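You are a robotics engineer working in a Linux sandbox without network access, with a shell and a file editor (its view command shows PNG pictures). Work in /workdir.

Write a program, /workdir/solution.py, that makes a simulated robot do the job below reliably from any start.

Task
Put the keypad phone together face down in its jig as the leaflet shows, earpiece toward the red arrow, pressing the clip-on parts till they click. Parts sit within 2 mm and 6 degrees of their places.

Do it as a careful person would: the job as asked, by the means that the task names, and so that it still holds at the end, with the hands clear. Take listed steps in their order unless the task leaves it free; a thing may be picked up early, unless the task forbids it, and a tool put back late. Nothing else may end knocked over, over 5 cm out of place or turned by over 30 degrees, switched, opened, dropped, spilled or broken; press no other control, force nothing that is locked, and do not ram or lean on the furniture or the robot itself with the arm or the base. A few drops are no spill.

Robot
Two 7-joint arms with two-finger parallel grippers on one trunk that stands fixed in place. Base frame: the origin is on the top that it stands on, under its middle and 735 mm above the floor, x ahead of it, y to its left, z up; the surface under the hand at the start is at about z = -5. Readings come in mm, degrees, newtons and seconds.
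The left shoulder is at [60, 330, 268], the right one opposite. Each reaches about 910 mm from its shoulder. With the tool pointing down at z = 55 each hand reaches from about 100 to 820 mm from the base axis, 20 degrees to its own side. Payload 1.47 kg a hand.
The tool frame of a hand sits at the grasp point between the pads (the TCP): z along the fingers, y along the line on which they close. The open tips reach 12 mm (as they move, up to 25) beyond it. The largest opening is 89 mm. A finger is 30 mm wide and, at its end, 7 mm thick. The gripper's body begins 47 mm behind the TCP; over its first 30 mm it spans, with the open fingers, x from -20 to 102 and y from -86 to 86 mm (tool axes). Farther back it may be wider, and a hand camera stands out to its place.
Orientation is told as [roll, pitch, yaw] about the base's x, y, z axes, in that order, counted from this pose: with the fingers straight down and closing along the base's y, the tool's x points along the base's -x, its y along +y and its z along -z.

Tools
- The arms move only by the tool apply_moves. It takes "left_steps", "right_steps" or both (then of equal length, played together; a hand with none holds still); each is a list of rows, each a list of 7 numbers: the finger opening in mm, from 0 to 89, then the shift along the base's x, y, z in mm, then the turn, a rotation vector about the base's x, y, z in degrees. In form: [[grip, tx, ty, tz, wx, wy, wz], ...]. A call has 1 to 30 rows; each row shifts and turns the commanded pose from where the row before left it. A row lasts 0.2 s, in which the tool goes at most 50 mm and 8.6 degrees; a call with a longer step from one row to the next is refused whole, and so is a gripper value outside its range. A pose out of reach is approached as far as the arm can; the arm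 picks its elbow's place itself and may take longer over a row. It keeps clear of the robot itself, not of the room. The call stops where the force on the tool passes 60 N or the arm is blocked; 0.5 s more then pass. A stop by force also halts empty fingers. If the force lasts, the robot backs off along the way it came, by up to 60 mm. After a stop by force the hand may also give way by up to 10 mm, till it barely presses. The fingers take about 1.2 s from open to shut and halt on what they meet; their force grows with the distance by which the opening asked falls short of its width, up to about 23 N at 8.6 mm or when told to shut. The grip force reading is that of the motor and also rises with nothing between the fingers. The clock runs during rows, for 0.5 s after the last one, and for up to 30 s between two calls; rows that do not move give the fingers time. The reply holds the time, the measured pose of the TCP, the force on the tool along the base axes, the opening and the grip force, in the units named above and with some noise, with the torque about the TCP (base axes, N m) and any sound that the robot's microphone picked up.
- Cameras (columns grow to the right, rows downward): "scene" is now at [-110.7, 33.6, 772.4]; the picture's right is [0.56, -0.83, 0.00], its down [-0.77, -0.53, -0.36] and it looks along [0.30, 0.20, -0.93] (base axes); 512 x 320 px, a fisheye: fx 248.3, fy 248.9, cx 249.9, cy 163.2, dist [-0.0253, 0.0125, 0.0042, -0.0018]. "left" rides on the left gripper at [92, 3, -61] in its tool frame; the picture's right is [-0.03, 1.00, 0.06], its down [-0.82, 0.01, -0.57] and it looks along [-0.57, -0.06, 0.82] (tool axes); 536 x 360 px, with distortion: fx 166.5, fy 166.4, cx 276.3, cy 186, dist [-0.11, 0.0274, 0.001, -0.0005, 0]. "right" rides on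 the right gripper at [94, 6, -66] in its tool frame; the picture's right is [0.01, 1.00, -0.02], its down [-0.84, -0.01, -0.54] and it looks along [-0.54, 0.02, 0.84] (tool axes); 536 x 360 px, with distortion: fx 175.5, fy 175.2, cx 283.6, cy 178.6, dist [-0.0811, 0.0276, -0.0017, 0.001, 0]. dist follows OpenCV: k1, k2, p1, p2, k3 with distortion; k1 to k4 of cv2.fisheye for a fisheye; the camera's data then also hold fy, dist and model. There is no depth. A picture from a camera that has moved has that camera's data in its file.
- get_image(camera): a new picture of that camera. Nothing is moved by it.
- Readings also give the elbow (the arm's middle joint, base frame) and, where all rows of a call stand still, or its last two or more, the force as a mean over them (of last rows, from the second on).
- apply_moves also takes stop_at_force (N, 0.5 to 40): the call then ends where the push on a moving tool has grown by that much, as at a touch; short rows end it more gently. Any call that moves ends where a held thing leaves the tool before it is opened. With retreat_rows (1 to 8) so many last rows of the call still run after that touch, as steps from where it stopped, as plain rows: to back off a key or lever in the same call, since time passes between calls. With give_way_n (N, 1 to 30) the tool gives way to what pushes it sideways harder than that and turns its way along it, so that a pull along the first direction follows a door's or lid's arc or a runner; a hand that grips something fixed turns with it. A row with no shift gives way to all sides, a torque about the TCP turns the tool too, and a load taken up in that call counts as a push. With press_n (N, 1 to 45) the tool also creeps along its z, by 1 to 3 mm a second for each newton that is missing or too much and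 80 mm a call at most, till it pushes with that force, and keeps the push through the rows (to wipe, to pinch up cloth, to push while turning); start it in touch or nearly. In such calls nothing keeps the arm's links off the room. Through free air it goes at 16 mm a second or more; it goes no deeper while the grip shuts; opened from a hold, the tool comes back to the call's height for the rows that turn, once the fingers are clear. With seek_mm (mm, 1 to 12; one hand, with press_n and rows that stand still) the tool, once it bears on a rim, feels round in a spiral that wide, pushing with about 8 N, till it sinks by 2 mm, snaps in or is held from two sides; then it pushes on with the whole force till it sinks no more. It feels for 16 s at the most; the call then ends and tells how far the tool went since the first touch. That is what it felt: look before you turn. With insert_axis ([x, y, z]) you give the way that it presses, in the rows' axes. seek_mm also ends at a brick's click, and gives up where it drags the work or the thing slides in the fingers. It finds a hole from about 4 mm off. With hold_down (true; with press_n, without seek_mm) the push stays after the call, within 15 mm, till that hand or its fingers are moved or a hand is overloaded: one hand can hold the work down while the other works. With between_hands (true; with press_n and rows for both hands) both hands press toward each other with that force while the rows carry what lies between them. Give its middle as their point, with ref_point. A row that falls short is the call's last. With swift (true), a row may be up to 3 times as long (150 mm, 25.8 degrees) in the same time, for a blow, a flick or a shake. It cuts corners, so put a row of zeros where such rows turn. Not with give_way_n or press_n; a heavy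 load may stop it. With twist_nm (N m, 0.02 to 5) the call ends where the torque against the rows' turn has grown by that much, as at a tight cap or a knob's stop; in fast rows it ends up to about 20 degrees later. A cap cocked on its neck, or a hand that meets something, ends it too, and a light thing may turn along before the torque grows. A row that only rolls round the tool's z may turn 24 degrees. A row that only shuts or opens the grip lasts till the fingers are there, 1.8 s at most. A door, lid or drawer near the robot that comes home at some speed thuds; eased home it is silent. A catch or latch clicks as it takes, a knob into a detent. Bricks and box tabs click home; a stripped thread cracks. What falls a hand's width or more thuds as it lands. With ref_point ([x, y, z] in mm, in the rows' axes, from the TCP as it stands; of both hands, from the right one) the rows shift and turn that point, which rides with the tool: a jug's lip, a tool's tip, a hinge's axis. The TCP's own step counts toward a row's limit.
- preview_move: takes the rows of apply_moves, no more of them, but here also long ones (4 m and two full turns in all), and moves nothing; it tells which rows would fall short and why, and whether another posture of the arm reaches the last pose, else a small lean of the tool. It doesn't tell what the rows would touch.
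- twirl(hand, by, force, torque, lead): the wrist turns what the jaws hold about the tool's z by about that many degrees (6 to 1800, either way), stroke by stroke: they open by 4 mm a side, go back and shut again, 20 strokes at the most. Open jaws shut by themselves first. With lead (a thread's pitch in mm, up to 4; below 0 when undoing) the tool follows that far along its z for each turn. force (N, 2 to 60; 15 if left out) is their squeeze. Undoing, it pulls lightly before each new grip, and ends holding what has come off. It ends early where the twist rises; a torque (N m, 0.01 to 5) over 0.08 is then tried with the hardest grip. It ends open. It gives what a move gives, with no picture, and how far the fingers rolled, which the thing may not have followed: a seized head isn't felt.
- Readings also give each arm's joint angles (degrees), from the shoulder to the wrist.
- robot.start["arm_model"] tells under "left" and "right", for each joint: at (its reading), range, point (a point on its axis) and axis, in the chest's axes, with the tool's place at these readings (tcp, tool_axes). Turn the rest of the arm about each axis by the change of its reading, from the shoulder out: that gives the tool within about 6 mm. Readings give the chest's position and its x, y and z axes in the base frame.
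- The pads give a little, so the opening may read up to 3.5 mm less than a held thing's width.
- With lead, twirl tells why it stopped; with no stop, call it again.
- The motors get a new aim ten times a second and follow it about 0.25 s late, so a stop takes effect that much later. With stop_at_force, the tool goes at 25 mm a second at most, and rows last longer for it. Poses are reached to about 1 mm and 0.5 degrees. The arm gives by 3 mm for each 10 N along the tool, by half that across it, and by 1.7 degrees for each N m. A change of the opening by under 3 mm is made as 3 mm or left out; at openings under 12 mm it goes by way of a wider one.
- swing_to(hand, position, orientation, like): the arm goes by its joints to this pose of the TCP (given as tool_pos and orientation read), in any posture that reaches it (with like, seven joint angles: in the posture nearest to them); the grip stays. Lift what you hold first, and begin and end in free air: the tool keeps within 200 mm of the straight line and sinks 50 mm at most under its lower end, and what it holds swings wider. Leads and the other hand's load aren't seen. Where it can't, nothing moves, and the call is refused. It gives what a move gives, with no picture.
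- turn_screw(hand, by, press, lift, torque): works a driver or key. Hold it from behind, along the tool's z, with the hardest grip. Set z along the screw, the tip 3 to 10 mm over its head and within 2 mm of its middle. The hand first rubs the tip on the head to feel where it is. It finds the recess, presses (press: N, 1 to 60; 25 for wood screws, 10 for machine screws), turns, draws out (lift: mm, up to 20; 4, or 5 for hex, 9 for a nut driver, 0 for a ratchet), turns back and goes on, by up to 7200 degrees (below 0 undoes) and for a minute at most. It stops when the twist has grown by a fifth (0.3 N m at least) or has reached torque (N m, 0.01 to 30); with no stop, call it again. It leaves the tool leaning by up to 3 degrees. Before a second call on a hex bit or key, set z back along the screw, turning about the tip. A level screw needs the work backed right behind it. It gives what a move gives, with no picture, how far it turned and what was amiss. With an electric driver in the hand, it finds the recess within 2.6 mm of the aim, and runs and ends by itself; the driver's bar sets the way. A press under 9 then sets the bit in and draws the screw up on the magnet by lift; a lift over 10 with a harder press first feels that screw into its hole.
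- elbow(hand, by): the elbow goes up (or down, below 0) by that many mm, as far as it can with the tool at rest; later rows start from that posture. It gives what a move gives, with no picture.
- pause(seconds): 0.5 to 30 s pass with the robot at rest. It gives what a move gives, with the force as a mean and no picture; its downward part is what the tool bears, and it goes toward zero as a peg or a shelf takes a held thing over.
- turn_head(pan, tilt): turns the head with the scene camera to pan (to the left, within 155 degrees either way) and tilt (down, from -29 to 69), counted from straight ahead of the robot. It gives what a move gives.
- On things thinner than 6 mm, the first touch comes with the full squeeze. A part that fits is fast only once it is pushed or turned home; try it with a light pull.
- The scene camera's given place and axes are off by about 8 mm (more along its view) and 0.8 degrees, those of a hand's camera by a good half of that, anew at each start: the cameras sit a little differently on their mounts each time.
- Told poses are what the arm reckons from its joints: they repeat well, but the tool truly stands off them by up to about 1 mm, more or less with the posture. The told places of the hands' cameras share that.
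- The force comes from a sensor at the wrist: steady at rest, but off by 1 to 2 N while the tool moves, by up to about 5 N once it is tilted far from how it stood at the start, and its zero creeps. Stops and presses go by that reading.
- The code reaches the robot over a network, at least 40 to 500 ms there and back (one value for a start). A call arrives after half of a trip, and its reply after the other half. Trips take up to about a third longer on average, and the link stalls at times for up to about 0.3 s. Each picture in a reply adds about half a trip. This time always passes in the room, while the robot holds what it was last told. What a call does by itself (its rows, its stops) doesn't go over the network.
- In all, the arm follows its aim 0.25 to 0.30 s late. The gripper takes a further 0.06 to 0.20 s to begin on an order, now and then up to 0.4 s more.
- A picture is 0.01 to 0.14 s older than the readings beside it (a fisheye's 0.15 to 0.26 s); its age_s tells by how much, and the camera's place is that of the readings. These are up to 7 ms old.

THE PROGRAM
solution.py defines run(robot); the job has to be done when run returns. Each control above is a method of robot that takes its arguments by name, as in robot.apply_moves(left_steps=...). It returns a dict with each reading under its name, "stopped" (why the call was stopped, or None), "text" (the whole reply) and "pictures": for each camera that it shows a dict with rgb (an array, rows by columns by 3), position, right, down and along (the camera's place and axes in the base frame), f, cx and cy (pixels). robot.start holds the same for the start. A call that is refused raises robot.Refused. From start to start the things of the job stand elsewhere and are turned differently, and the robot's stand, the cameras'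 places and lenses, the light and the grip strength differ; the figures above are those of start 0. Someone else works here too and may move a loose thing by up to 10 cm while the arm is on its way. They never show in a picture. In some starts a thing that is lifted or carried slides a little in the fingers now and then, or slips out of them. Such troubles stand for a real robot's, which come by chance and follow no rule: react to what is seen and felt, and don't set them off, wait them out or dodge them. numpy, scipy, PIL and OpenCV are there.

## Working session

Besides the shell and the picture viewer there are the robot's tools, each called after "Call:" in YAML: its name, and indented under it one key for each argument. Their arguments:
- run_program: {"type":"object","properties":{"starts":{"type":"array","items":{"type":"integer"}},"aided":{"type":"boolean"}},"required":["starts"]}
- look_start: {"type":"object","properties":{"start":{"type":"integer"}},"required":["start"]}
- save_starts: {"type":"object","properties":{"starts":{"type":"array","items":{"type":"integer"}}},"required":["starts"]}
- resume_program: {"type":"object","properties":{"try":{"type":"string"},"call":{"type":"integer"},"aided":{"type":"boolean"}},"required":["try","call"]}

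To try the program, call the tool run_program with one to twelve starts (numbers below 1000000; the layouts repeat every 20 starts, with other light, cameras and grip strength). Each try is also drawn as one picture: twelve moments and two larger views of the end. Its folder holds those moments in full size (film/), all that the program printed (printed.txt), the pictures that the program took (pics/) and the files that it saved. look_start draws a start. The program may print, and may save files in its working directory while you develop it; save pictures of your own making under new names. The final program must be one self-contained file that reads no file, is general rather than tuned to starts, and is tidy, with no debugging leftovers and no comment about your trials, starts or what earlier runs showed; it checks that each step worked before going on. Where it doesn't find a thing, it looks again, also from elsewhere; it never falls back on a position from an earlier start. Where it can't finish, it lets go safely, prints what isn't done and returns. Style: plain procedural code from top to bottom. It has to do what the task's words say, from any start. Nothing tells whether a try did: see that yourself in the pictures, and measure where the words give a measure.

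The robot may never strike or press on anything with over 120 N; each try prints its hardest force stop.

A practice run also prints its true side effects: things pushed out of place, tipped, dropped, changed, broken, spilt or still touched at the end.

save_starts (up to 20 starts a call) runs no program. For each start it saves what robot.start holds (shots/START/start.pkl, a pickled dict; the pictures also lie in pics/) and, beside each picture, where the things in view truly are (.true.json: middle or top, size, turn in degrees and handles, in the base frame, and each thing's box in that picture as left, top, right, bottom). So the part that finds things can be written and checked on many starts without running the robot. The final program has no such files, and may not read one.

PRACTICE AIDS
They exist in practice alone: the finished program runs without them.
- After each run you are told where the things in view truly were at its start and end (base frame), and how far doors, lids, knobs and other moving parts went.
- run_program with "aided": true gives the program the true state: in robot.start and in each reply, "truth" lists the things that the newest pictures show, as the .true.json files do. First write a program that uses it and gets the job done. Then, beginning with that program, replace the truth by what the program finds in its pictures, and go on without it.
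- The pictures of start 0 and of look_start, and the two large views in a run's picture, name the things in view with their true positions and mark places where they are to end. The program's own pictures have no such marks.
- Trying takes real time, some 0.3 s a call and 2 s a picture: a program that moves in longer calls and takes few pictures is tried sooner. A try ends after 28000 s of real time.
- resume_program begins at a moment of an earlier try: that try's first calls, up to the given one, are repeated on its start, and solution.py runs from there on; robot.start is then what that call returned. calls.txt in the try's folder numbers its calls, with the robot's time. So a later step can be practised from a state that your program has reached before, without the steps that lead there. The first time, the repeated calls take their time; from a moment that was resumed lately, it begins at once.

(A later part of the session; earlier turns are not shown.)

```bash
cat /tmp/bash_jobs.1000/4046d912ac81/stdout | tail -60; tail -5 /tmp/bash_jobs.1000/4046d912ac81/stderr; cd /workdir; wc -l src/*.py; cat dev/mkset.py dev/evset.py
```

```text
front s 35 pos 51 54 54 54 med 80 | neg 9 22 23 31
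red cal 23 pos 87 87 88 89 med 93 | neg 22 72 78 78
green c 21 pos 84 86 87 89 med 93 | neg 16 58 63 67
round m 23 pos 89 89 89 90 med 97 | neg 16 79 82 86
keypad 17 pos 85 85 87 88 med 92 | neg 23 31 32 48
display 21 pos 76 76 84 84 med 89 | neg 26 47 50 54
earpiec 28 pos 83 84 85 86 med 91 | neg 27 80 81 83
circuit 30 pos 73 73 76 78 med 84 | neg 33 48 52 52
ringer  17 pos 88 88 91 91 med 96 | neg 36 80 83 86
camera 16 pos 85 90 91 91 med 93 | neg 35 79 80 84
rear fr 17 pos 79 79 82 82 med 86 | neg 35 82 84 87
battery 14 pos 71 72 72 77 med 87 | neg 36 40 41 42
back co 17 pos 81 82 82 84 med 87 | neg 39 27 36 39

real	17m32.611s
user	31m58.493s
sys	0m23.865s
    9 src/a_head.py
  124 src/b_shapes.py
  107 src/c_geom.py
   37 src/c_table.py
  189 src/d_fit.py
   93 src/e_search.py
  160 src/f_motion.py
  146 src/g_look.py
  230 src/h_find.py
  422 src/i_job.py
   48 src/z_run.py
 1565 total
# builds /tmp/set{k}.pkl: (name, label, views, frame, around) positives and hunted negatives
exec(open('/workdir/dev/lib.py').read())
out=[]; rng=np.random.default_rng(int(sys.argv[1]))
for run in sys.argv[2:]:
    D=load(run); V=D['views']; C=[i for i,v in enumerate(V) if v.get('scene') and 'sight' not in v['tag']]; seen={}
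    for i in C:
        name,F=V[i]['scene'][-1]; DBG['truth']=V[i]['truth']; o=off(name,F)
        key=(name,tuple(np.round(F[:3,3]/8)))
        if np.abs(o[:2]).max()<2.5 and abs(o[2])<5 and abs(o[4]-min(o[5],180-o[5]))<(3 if SIZES[name].max()>35 else 9) and seen.get(key,0)<2:
            seen[key]=seen.get(key,0)+1; out.append((name,1,V[i-1:i+1],F,V[i]['scene'][:-1],(run,i)))
    for name in STEPS:
        for i in rng.choice(C,5):
            cell=state(D,V[i]['call']); DBG['truth']=V[i]['truth']; spot=middle_of(*V[i]['scene'][-1])
            if not truth(name) or name in cell['seated'] and np.linalg.norm((spot-cell['places']['jig'][:3,3])[:2])<150: continue
            cell['seated'].pop(name,None); cell['places'][V[i]['scene'][-1][0]]=V[i]['scene'][-1][1]; cell['places']['jig']=V[i]['scene'][0][1]
            if np.linalg.norm((spot-truth(name)[0])[:2])<70: continue
            s,F=hunt(cell,V[i-1:i+1],name,spot,60)
            if np.linalg.norm(off(name,F)[:2])>SIZES[name].max()*.7: out.append((name,0 if rests(cell,name,F) else -1,V[i-1:i+1],F,assembly(cell),(run,i)))
pickle.dump(out,open(f'/tmp/set{sys.argv[1]}.pkl','wb'))
exec(open('/workdir/dev/lib.py').read())
S=[e for f in glob.glob('/tmp/set*.pkl') for e in pickle.load(open(f,'rb'))]
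def report():
    for name in STEPS:
        P=sorted(agreement(e[2],name,e[3],e[4]) for e in S if e[0]==name and e[1]==1); N=sorted(agreement(e[2],name,e[3],e[4])*(.7 if e[1] else 1) for e in S if e[0]==name and e[1]<1)
        f=lambda a:' '.join('%d'%round(100*x) for x in a)
        print(name[:7],len(P),'pos',f(P[:4]),'med',f([np.median(P)]),'| neg',len(N),f(N[-3:]))
if __name__=='__main__': report()
```

```bash
cd /workdir; cat src/a_head.py src/c_geom.py src/c_table.py src/d_fit.py src/e_search.py
```

```text
"""Assemble the keypad phone face down in its jig, in the order of the leaflet."""
from itertools import product

import cv2
import numpy as np
from scipy import fft
from scipy.spatial import cKDTree
from scipy.spatial.transform import Rotation


# ---------------------------------------------------------------- poses and projection

def pose(position=(0, 0, 0), turn=(0, 0, 0)):
    """4 x 4 pose from a position and a rotation vector in degrees."""
    matrix = np.eye(4)
    matrix[:3, :3] = Rotation.from_rotvec(turn, degrees=True).as_matrix()
    matrix[:3, 3] = position
    return matrix


def level_pose(position, yaw):
    return pose(position, (0, 0, yaw))


def moved(frame, step):
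    """The frame after a shift and a turn (six numbers) along its own axes."""
    return frame @ pose(step[:3], step[3:])


def between(frame, other):
    """The six numbers that move the frame to the other one."""
    step = np.linalg.solve(frame, other)
    return np.r_[step[:3, 3], Rotation.from_matrix(step[:3, :3]).as_rotvec(degrees=True)]


def placed(frame, points):
    return np.asarray(points, float) @ frame[:3, :3].T + frame[:3, 3]


def at_height(points, z):
    return np.column_stack([points, np.broadcast_to(z, len(points))])


def wrapped(angle):
    return (angle + 180) % 360 - 180


def yaw_of(frame):
    return np.degrees(np.arctan2(-frame[0, 1], frame[1, 1]))


def tilt_of(frame):
    return np.degrees(np.arccos(min(1.0, abs(frame[2, 2]))))


def middle_of(name, frame):
    return placed(frame, (0, 0, SIZES[name][2] / 2))


def lens(view, points):
    """Pixels of points given in the camera's frame."""
    depth = np.maximum(points[..., 2], 0.3 * np.hypot(points[..., 0], points[..., 1]) + 1e-6)
    x, y, k = points[..., 0] / depth, points[..., 1] / depth, view["dist"]
    r2 = x * x + y * y
    if view["model"] == "fisheye":
        angle = np.arctan(np.sqrt(r2))
        gain = angle * np.polyval([*k[3::-1], 1], angle ** 2) / np.sqrt(r2 + 1e-12)
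        u, v = x * gain, y * gain
    else:
        edge = np.minimum(r2, 1.7 * (view["cx"] ** 2 + view["cy"] ** 2) / view["f"] ** 2)
        gain = np.polyval([k[4], k[1], k[0], 1], edge)
        u = x * gain + 2 * k[2] * x * y + k[3] * (r2 + 2 * x * x)
        v = y * gain + k[2] * (r2 + 2 * y * y) + 2 * k[3] * x * y
    return np.stack([view["f"] * u + view["cx"], view["fy"] * v + view["cy"]], -1)


def project(view, points):
    """Pixels of points given in the base frame."""
    return lens(view, (points - view["pose"][:3, 3]) @ view["pose"][:3, :3])


def draw(things, to_pixels, eye, size):
    """Face labels of (name, pose) things seen from the eye.

    A label is 3 * paint, + 1 or 2 on side walls, + OWN on the last thing; it is HIDDEN where others cover
    that thing. Walls are cut into slices, and slices and lids are painted from the lowest up.
    """
    layers = []
    for index, (name, frame) in enumerate(things):
        sight = placed(np.linalg.inv(frame), eye)
        level = middle_of(name, frame)[2] + abs(SIZES[name][2] / 2 - sight[2])
        for part in SHAPES[name]:
            label = 3 * part["paint"] + OWN * (index == len(things) - 1)
            cuts = np.linspace(part["foot"], part["top"], 1 + int(np.ceil((part["top"] - part["foot"]) / 2.5)))
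            ring, following = part["points"], part["following"]
            pixels = to_pixels(placed(frame, np.stack([at_height(ring, z) for z in cuts])))
            pixels = np.round(pixels * 16).astype(np.int32)
            side, line = ring[following] - ring, sight[:2] - ring
            facing = side[:, 1] * line[:, 0] > side[:, 0] * line[:, 1]
            across = np.abs(side[:, 0]) > np.abs(side[:, 1])
            for lower, upper, z in zip(pixels, pixels[1:], (cuts[1:] + cuts[:-1]) / 2):
                walls = np.stack([upper, upper[following], lower[following], lower], 1)
                layers.append((level - abs(z - sight[2]), walls[facing & across], label + 1))
                layers.append((level - abs(z - sight[2]), walls[facing & ~across], label + 2))
            if not part["foot"] <= sight[2] <= part["top"]:
                end = -1 if sight[2] > part["top"] else 0
                if end or len(cuts) > 1:
                    layers.append((level - abs(cuts[end] - sight[2]), np.split(pixels[end], part["breaks"]), label))
    labels, own = np.zeros((2, *size[::-1]), np.uint8)
    for _, polygons, label in sorted(layers, key=lambda layer: layer[0]):
        if len(polygons):
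            cv2.fillPoly(labels, polygons, label, shift=4)
            if label >= OWN and len(things) > 1:
                cv2.fillPoly(own, polygons, OWN, shift=4)
    labels[labels < own] = HIDDEN
    return labels


# ---------------------------------------------------------------- the steps of the leaflet

def fitting(host, seat, depth, tips, pat, jaws=(90, 270), repeats=360, shift=(0, 0), slack=6, lead=0, squeeze=0,
            hollow=0, clips=False):
    """How a part goes in.

    host, seat: the part that guides it, and its place over the jig's plate; depth: how far it sinks in.
    tips, shift: how far above its foot and off its middle the fingers take it; jaws: their yaws.
    pat: the height, over its foot, at which shut fingers meet it; repeats: the turn after which it is the same.
    slack: how much the fingers may open at the seat; lead: how far ahead of it its way in begins.
    squeeze: how much a soft part may be narrowed; hollow: how far its pedestal may reach up into it.
    clips: whether it has to be pressed till it clicks.
    """
    return {"host": host, "seat": pose(np.add(seat, (0, 0, PLATE))), "depth": depth, "tips": tips, "pat": pat,
            "jaws": jaws, "repeats": repeats, "shift": shift, "slack": slack, "lead": lead,
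            "squeeze": squeeze, "hollow": hollow, "clips": clips}


STEPS = {
    "front shell": fitting("jig", (0, 0, 0), 3, 0.7, 2),
    "red call key": fitting("front shell", (-17.5, -4, 0), 2, 2.2, 7.7, jaws=(0, 180), repeats=180, shift=(8, 0)),
    "green call key": fitting("front shell", (17.5, -4, 0), 2, 2.2, 7.7, jaws=(0, 180), repeats=180, shift=(-8, 0)),
    "round menu key": fitting("front shell", (0, -4, 0), 2, 2.2, 7.7, jaws=(0, 180), repeats=3),
    "keypad": fitting("front shell", (0, -33.5, 0), 2, 1.5, 7.7, squeeze=1),
    "display": fitting("front shell", (0, 28.1, 0), 2, 4, 7.7),
    "earpiece": fitting("front shell", (0, 55, 2.2), 2, 2, 5.3, jaws=(90,), repeats=180, shift=(0, 9.5), slack=3,
                        lead=20),
    "circuit board": fitting("front shell", (0, 0, 7.9), 3, -2, 3.2),
    "ringer speaker": fitting("circuit board", (0, -42, 10), 2, 2.2, 5.3, repeats=180, clips=True),
    "camera": fitting("circuit board", (0, 45.2, 10), 2, 2.2, 5.4, repeats=90, clips=True),
    "rear frame": fitting("front shell", (0, 0, 4.8), 5, 0.7, 7.8, hollow=8, clips=True),
    "battery": fitting("rear frame", (0, 2.1, 12.9), 5.4, 0.7, 6, clips=True),
    "back cover": fitting("rear frame", (0, 0, 12.7), 5.4, 0.7, 8, hollow=7, clips=True),
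}
HOSTS = {step["host"] for step in STEPS.values()}


# ---------------------------------------------------------------- fitting a shape to pictures

TILE = 4


def coverage(view, things, low, size, shrink):
    """The faces that things show in a window of the picture, and how much of each pixel they fill."""
    fine = int(np.clip(np.sqrt(5e5 / size.prod()), 3, 8))
    labels = draw(things, lambda points: (project(view, points) - low + 0.5) * fine / shrink - 0.5,
                  view["pose"][:3, 3], size * fine)
    faces = np.flatnonzero(np.bincount(labels[::3, ::3].ravel()))
    blur = np.hypot(view["blur"] / shrink, 0.6)
    shares = [cv2.resize(cv2.compare(labels, int(face), cv2.CMP_EQ), size, interpolation=cv2.INTER_AREA)
              for face in faces]
    return faces, np.stack([cv2.GaussianBlur(share / np.float32(255), (0, 0), blur) for share in shares])


def edge_tiles(view, name, frame, around, shrink):
    """Small tiles along the edges of a part: their pixels and the faces that should show in them."""
    pixels = project(view, placed(frame, EDGES[name]))
    low = np.maximum(pixels.min(0).astype(int) - 2 * TILE * shrink, 0)
    size = (np.minimum(pixels.max(0).astype(int) + 3 * TILE * shrink, view["clear"].shape[::-1]) - low) // shrink
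    if size.min() < 4 * TILE:
        return None
    faces, shares = coverage(view, [*around, (name, frame)], low, size, shrink)
    window = np.s_[low[1]:low[1] + size[1] * shrink, low[0]:low[0] + size[0] * shrink]
    rgb, clear = (cv2.resize(view[key][window].astype(np.float32), size, interpolation=cv2.INTER_AREA)
                  for key in ("rgb", "clear"))
    own, clear = shares[faces >= OWN], clear - 0.5 * shares[faces == HIDDEN].sum(0)
    mixed = (1 - (own ** 2).sum(0) - (1 - own.sum(0)) ** 2) * (clear > 0.99)

    rim, cell = TILE + 1, int(np.clip(np.sqrt(size.prod()) / 22, 3, 7))
    nx, ny = (size - 2 * rim) // cell
    cells = mixed[rim:rim + ny * cell, rim:rim + nx * cell].reshape(ny, cell, nx, cell).swapaxes(1, 2)
    row, column = np.nonzero(cells.max((2, 3)) > 0.4)
    if len(row) < 3:
        return None
    best = cells[row, column].reshape(len(row), -1).argmax(1)
    row, column = row * cell + best // cell + rim, column * cell + best % cell + rim

    dy, dx = np.mgrid[-TILE:TILE + 1, -TILE:TILE + 1].reshape(2, -1)
    y, x = row[:, None] + dy, column[:, None] + dx
    weight = ((clear[y, x] > 0.99) * np.exp(-(dx ** 2 + dy ** 2) / (2 * TILE ** 2)))[..., None].astype(np.float32)
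    chief = np.argsort(-shares[:, y[:, ::2], x[:, ::2]].sum(2), axis=0)[:7].T
    steps = np.arange(-rim, rim + 1)
    blocks = shares[chief[:, None, None], (row[:, None] + steps)[..., None, None],
                    (column[:, None] + steps)[:, None, :, None]]
    inner, across, down = (block.reshape(len(row), len(dx), -1) for block in (
        blocks[:, 1:-1, 1:-1], (blocks[:, 1:-1, 2:] - blocks[:, 1:-1, :-2]) / 2,
        (blocks[:, 2:, 1:-1] - blocks[:, :-2, 1:-1]) / 2))
    is_own = (faces[chief] >= OWN)[:, None]
    behind = inner * ~is_own / ((inner * ~is_own).sum(2, keepdims=True) + 1e-4)
    slopes = [(behind * (slope * is_own).sum(2, keepdims=True) - slope * is_own) * weight for slope in (across, down)]

    distances = np.linalg.norm(placed(frame, EDGES[name]) - view["pose"][:3, 3], axis=1)
    centres = low + (np.column_stack([column, row]) + 0.5) * shrink - 0.5
    nearest = cKDTree(at_height(pixels, np.sqrt(distances - distances.min()))).query(at_height(centres, 0))[1]
    return {"faces": faces[chief], "weight": weight, "shares": inner * weight, "slopes": slopes,
            "rgb": cv2.GaussianBlur(rgb, (0, 0), 0.6)[y, x] * weight, "points": EDGES[name][nearest],
            "window": (low, size, shrink), "pixels": (y, x), "picture": rgb, "clear": clear > 0.99,
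            "shown": own.sum() / (own.sum() + shares[faces == HIDDEN].sum())}


def face_colours(tiles):
    """For the faces of each tile, the colours that explain all tiles best; walls are darker than tops."""
    paints = np.unique(tiles["faces"] // 3)
    tie = (tiles["faces"][..., None] // 3 == paints) * np.where(tiles["faces"] % 3, WALL_SHADE, 1)[..., None]
    mix, rgb = (tiles["shares"] @ tie.astype(np.float32)).reshape(-1, len(paints)), tiles["rgb"].reshape(-1, 3)
    usual = PALETTE[3 * paints] * rgb.sum(0) / (mix @ PALETTE[3 * paints]).sum(0)
    return (tie @ np.linalg.solve(mix.T @ mix + np.eye(len(paints)), mix.T @ rgb + usual)).astype(np.float32)


def tones(rgb):
    """Brightness and two hues, on a scale where a change of the light only adds a constant."""
    return np.log(rgb + np.float32(25)) @ np.array([[1, 2, 1], [1, -2, 1], [1, 0, -2]], np.float32) / 3


def resemblance(tiles, drawn):
    """How much each tile resembles a drawing of it (1 at best), and the contrast in that drawing."""
    weight = tiles["weight"]
    seen, drawn = (tones(rgb / (weight + 1e-6)) for rgb in (tiles["rgb"], drawn))
    weight = weight ** 2 / (weight ** 2).sum(1, keepdims=True)
    seen, drawn = (values - (values * weight).sum(1, keepdims=True) for values in (seen, drawn))
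    contrast, found = (np.sqrt((values ** 2 * weight).sum((1, 2))) + 1e-4 for values in (drawn, seen))
    return (seen * drawn * weight).sum((1, 2)) / contrast / np.maximum(found, 0.4 * contrast), contrast


def sketch(view, things, tiles):
    """The window that the tiles come from, as the things should make it look."""
    faces, shares = coverage(view, things, *tiles["window"])
    return np.tensordot(shares, PALETTE[faces], (0, 0))


def likeness(view, tiles, around):
    """How much the tiles look like the drawn part: about 0.9 where it is, under 0.5 where it isn't."""
    (shaded, _), (flat, contrast) = (resemblance(tiles, tiles["shares"] @ palette[tiles["faces"]])
                                     for palette in (PALETTE, FLAT_PALETTE))
    # Sun, shade and glare can reverse an edge between two pale faces.
    pale = (tiles["shares"] * (tiles["faces"] % OWN >= PALE)[:, None]).max((1, 2)) < 0.2
    match = np.max([shaded, flat, -0.8 * flat * pale], 0)
    # Edges that are better explained without the part speak against it.
    rival, _ = resemblance(tiles, sketch(view, around, tiles)[tiles["pixels"]] * tiles["weight"])
    match -= np.maximum(rival - np.maximum(match, 0.3), 0)
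    return np.average(match, weights=np.minimum(contrast, 0.15) ** 2) * min(1, 0.4 + tiles["shown"])


def edge_marks(view, name, frame, around=(), shrink=1):
    """Compare the drawn part with the picture, tile by tile.

    Each tile has colours of its own, so shade and glare do little harm. It yields a point of the
    part, the pixel where that point is seen, and a 2 x 2 weight (the inverse of its uncertainty).
    """
    tiles = edge_tiles(view, name, frame, around, shrink)
    if tiles is None:
        return None
    shares, rgb, count = tiles["shares"], tiles["rgb"], len(tiles["rgb"])
    usual = face_colours(tiles)
    stiffness = np.eye(usual.shape[1], dtype=np.float32) * (32 / (np.abs(usual).max(2, keepdims=True) + 24)) ** 2
    solver = np.linalg.inv(shares.swapaxes(1, 2) @ shares + stiffness) @ shares.swapaxes(1, 2)
    colours = usual + solver @ (rgb - shares @ usual)
    rest = (rgb - shares @ colours).reshape(count, -1, 1)
    slopes = [slope @ colours for slope in tiles["slopes"]]
    free = np.stack([(slope - shares @ (solver @ slope)).reshape(count, -1) for slope in slopes], 2)
    slopes = np.stack([slope.reshape(count, -1) for slope in slopes], 1)

    firmness, area = slopes @ free, 3 * (tiles["weight"] ** 2).sum(1, keepdims=True)
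    damping = 0.02 * np.trace(firmness, axis1=1, axis2=2)[:, None, None] + (rest ** 2).sum(1, keepdims=True) / area + 1
    shift = np.linalg.solve(firmness + damping * np.eye(2), slopes @ rest)
    noise = ((rest - free @ shift) ** 2).sum(1) / area[:, 0] + 1
    values, axes = np.linalg.eigh(firmness)
    values = np.maximum(values - 0.05 * values[:, 1:], 1e-6) / (20 * noise)
    sureness = np.sqrt(values / (1 + 0.12 ** 2 * values)) / shrink
    return {"view": view, "points": tiles["points"], "weights": sureness[..., None] * axes.swapaxes(1, 2),
            "pixels": project(view, placed(frame, tiles["points"])) + shrink * shift[..., 0],
            "noise": np.log(noise).mean()}


def mark_errors(marks, frame, view=None):
    offsets = project(view or marks["view"], placed(frame, marks["points"])) - marks["pixels"]
    return (marks["weights"] @ offsets[..., None])[..., 0]


def robust_step(errors_at, start, leeway):
    """Parameters near zero (within the leeway) that make most of the errors small."""
    values, prior = np.array(start, float), np.diag(1 / np.square(leeway))
    errors = errors_at(values)
    slopes = np.stack([(errors_at(values + 0.01 * axis) - errors) / 0.01 for axis in np.eye(len(values))], 2)
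    step = np.zeros(len(values))
    for _ in range(8):
        size = np.linalg.norm(errors + slopes @ step, axis=1)
        trust = 1 / (1 + (size / max(1.5, 1.5 * np.median(size))) ** 2)
        weighted = (slopes * trust[:, None, None]).reshape(-1, len(values)).T
        firmness = weighted @ slopes.reshape(-1, len(values)) + prior
        step = -np.linalg.solve(firmness, weighted @ errors.ravel() + prior @ values)
    return values + step


def fit(views, name, guess, leeway, around=(), stages=(2, 2, 1, 1, 1, 1, 1), riders=()):
    """The pose, within about the leeway (mm, degrees) of the guess, at which a thing meets the pictures.

    The things around it stay where they are; the riders move with it, and their edges count too.
    """
    pivot, step = level_pose(middle_of(name, guess), yaw_of(guess)), np.zeros(6)
    group = {member: np.linalg.solve(pivot, frame) for member, frame in [(name, guess), *riders]}
    for shrink in stages:
        poses = {member: moved(pivot, step) @ inside for member, inside in group.items()}
        marks = [(edge_marks(view, member, poses[member], [*around, *others(poses, member)], shrink), group[member])
                 for view in views for member in group]
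        marks = [pair for pair in marks if pair[0]]
        if not marks:
            continue
        last, step = step, robust_step(
            lambda s: np.concatenate([mark_errors(mark, moved(pivot, s) @ inside) for mark, inside in marks]),
            step, leeway)
        if shrink == 1 and np.abs((step - last) * (1, 1, 1, *[SIZES[name].max() / 115] * 3)).max() < 0.04:
            break
    return moved(pivot, step) @ group[name]


def others(poses, name):
    return [pair for pair in poses.items() if pair[0] != name]


def agreement(views, name, frame, around=(), shrink=1):
    """The mean likeness of a part over the views that show it."""
    tiles = [edge_tiles(view, name, frame, around, shrink) for view in views]
    return np.mean([likeness(view, tile, around) for view, tile in zip(views, tiles) if tile] or [0])


# ---------------------------------------------------------------- searching pictures for a part

def edges_of(rgb):
    """The slopes of the tones, evened out so that strong edges don't drown faint ones."""
    slopes = np.dstack(np.gradient(cv2.GaussianBlur(tones(rgb), (0, 0), 0.6), axis=(0, 1)))
    return slopes / ((slopes ** 2).sum(2, keepdims=True) + 0.001) ** 0.25


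def plan_view(view, centre, cells, pitch):
    """Edges in a level square around the centre as a picture shows it, and where it does show it."""
    fine = 3 if pitch > 1.5 else 2
    steps = ((np.arange(cells * fine) + 0.5) / fine - cells / 2) * pitch
    pixels = project(view, centre + np.dstack([*np.meshgrid(steps, steps), np.zeros((len(steps),) * 2)]))
    layers = np.dstack([view["rgb"], view["clear"]]).astype(np.float32)
    layers = cv2.remap(layers, pixels.astype(np.float32), None, cv2.INTER_LINEAR)
    layers = cv2.resize(layers, (cells, cells), interpolation=cv2.INTER_AREA)
    return edges_of(layers[..., :3]), cv2.erode(layers[..., 3], np.ones((5, 5))) > 0.99


def template(view, name, frame, centre, cells, pitch, ground):
    """Edges of a part as plan_view would show it, and the patch that is worth comparing."""
    eye = view["pose"][:3, 3]

    def to_cells(points):
        spots = eye + (points - eye) * (centre[2] - eye[2]) / (points[..., 2:] - eye[2])
        return ((spots - centre)[..., :2] / pitch + cells / 2) * 3 - 0.5

    labels = draw([(name, frame)], to_cells, eye, (3 * cells,) * 2)
    blur = np.hypot(view["blur"], 0.5) * np.linalg.norm(centre - eye) / view["f"] / pitch
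    rgb = PALETTE[np.maximum(labels, 3 * PAINTS.index(ground))]
    rgb = cv2.GaussianBlur(cv2.resize(rgb, (cells, cells), interpolation=cv2.INTER_AREA), (0, 0), blur)
    margin = cv2.getStructuringElement(cv2.MORPH_ELLIPSE, (2 * round(2 + 2 / pitch) + 1,) * 2)
    return edges_of(rgb), cv2.dilate(labels[1::3, 1::3], margin) > 0


def spectra(values, shown, cells):
    layers = np.dstack([values, (values ** 2).sum(2), np.ones(shown.shape, np.float32)]) * shown[..., None]
    return fft.rfft2(np.moveaxis(layers, 2, 0), (cells, cells))


def match_map(picture, model, patch, cells):
    """For each shift of the template, how much of the picture it explains, and whether enough is in view."""
    valid = cells - len(patch) + 1
    area, shared, seen, expected = fft.irfft2(
        np.stack([picture[-1] * model[-1], (picture[:-2] * model[:-2]).sum(0), picture[-2] * model[-1],
                  picture[-1] * model[-2]]), (cells, cells))[:, :valid, :valid]
    return shared / np.sqrt(np.maximum(np.maximum(seen, 0.5 * expected) * expected, 1e-6)), area > 0.7 * patch.sum()


def search(views, name, spot, radius, floors, turns, count, ground="board", apart=1):
    """The best distinct (score, pose) pairs of a part near a spot, on one of the floors, in one of the turns."""
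    length = np.linalg.norm(SIZES[name])
    pitch = np.clip(max(length / 55, radius / 70), 0.7, 3)
    small = int(1.25 * length / pitch) + 10
    cells = fft.next_fast_len(small + int(2 * radius / pitch), real=True)
    pictures, found = {}, []
    for turn in turns:
        body = placed(turn, EDGES[name])
        rise = 2 * round(np.ptp(body[:, 2]) * 0.4)
        frame = pose(np.r_[spot[:2], floors[0]] - np.r_[middle_of(name, turn)[:2], body[:, 2].min()]) @ turn
        drawings = [template(view, name, frame, np.r_[spot[:2], floors[0] + rise], small, pitch, ground)
                    for view in views]
        drawings = [(spectra(drawn, patch, cells).conj(), patch) for drawn, patch in drawings]
        for floor in floors:
            if floor + rise not in pictures:
                pictures[floor + rise] = [spectra(*plan_view(view, np.r_[spot[:2], floor + rise], cells, pitch), cells)
                                          for view in views]
            scores, shown = np.stack([match_map(picture, *drawing, cells)
                                      for picture, drawing in zip(pictures[floor + rise], drawings)], 1)
            scores = (scores * shown).sum(0) / (0.85 * shown.sum(0) + 0.15 * len(views))
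            for _ in range(count):
                _, score, _, peak = cv2.minMaxLoc(scores)
                found.append((score, pose((*np.subtract(peak, (cells - small) / 2) * pitch, floor - floors[0])) @ frame))
                cv2.circle(scores, peak, int(12 / pitch), 0, -1)
    best = []
    for score, frame in sorted(found, key=lambda pair: -pair[0]):
        steps = [between(other, frame) for _, other in best]
        if len(best) < count and all(np.linalg.norm(step / (12, 12, 30, 40, 40, 40)) > apart for step in steps):
            best.append((score, frame))
    return best


def right_way_round(views, name, frame, around):
    """Of a pose and the one turned end for end, the one whose markings the pictures show."""
    poses, vote = [frame, frame @ level_pose((0, 0, 0), 180)], 0
    for view in views if STEPS[name]["repeats"] == 360 else []:
        tiles = edge_tiles(view, name, frame, around, 1)
        if tiles:
            this, that = (edges_of(sketch(view, [*around, (name, guess)], tiles))[tiles["clear"]] for guess in poses)
            vote += ((edges_of(tiles["picture"])[tiles["clear"]] - 0.3 * (this + that)) * (this - that)).sum()
    return poses[int(vote < 0)]
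```

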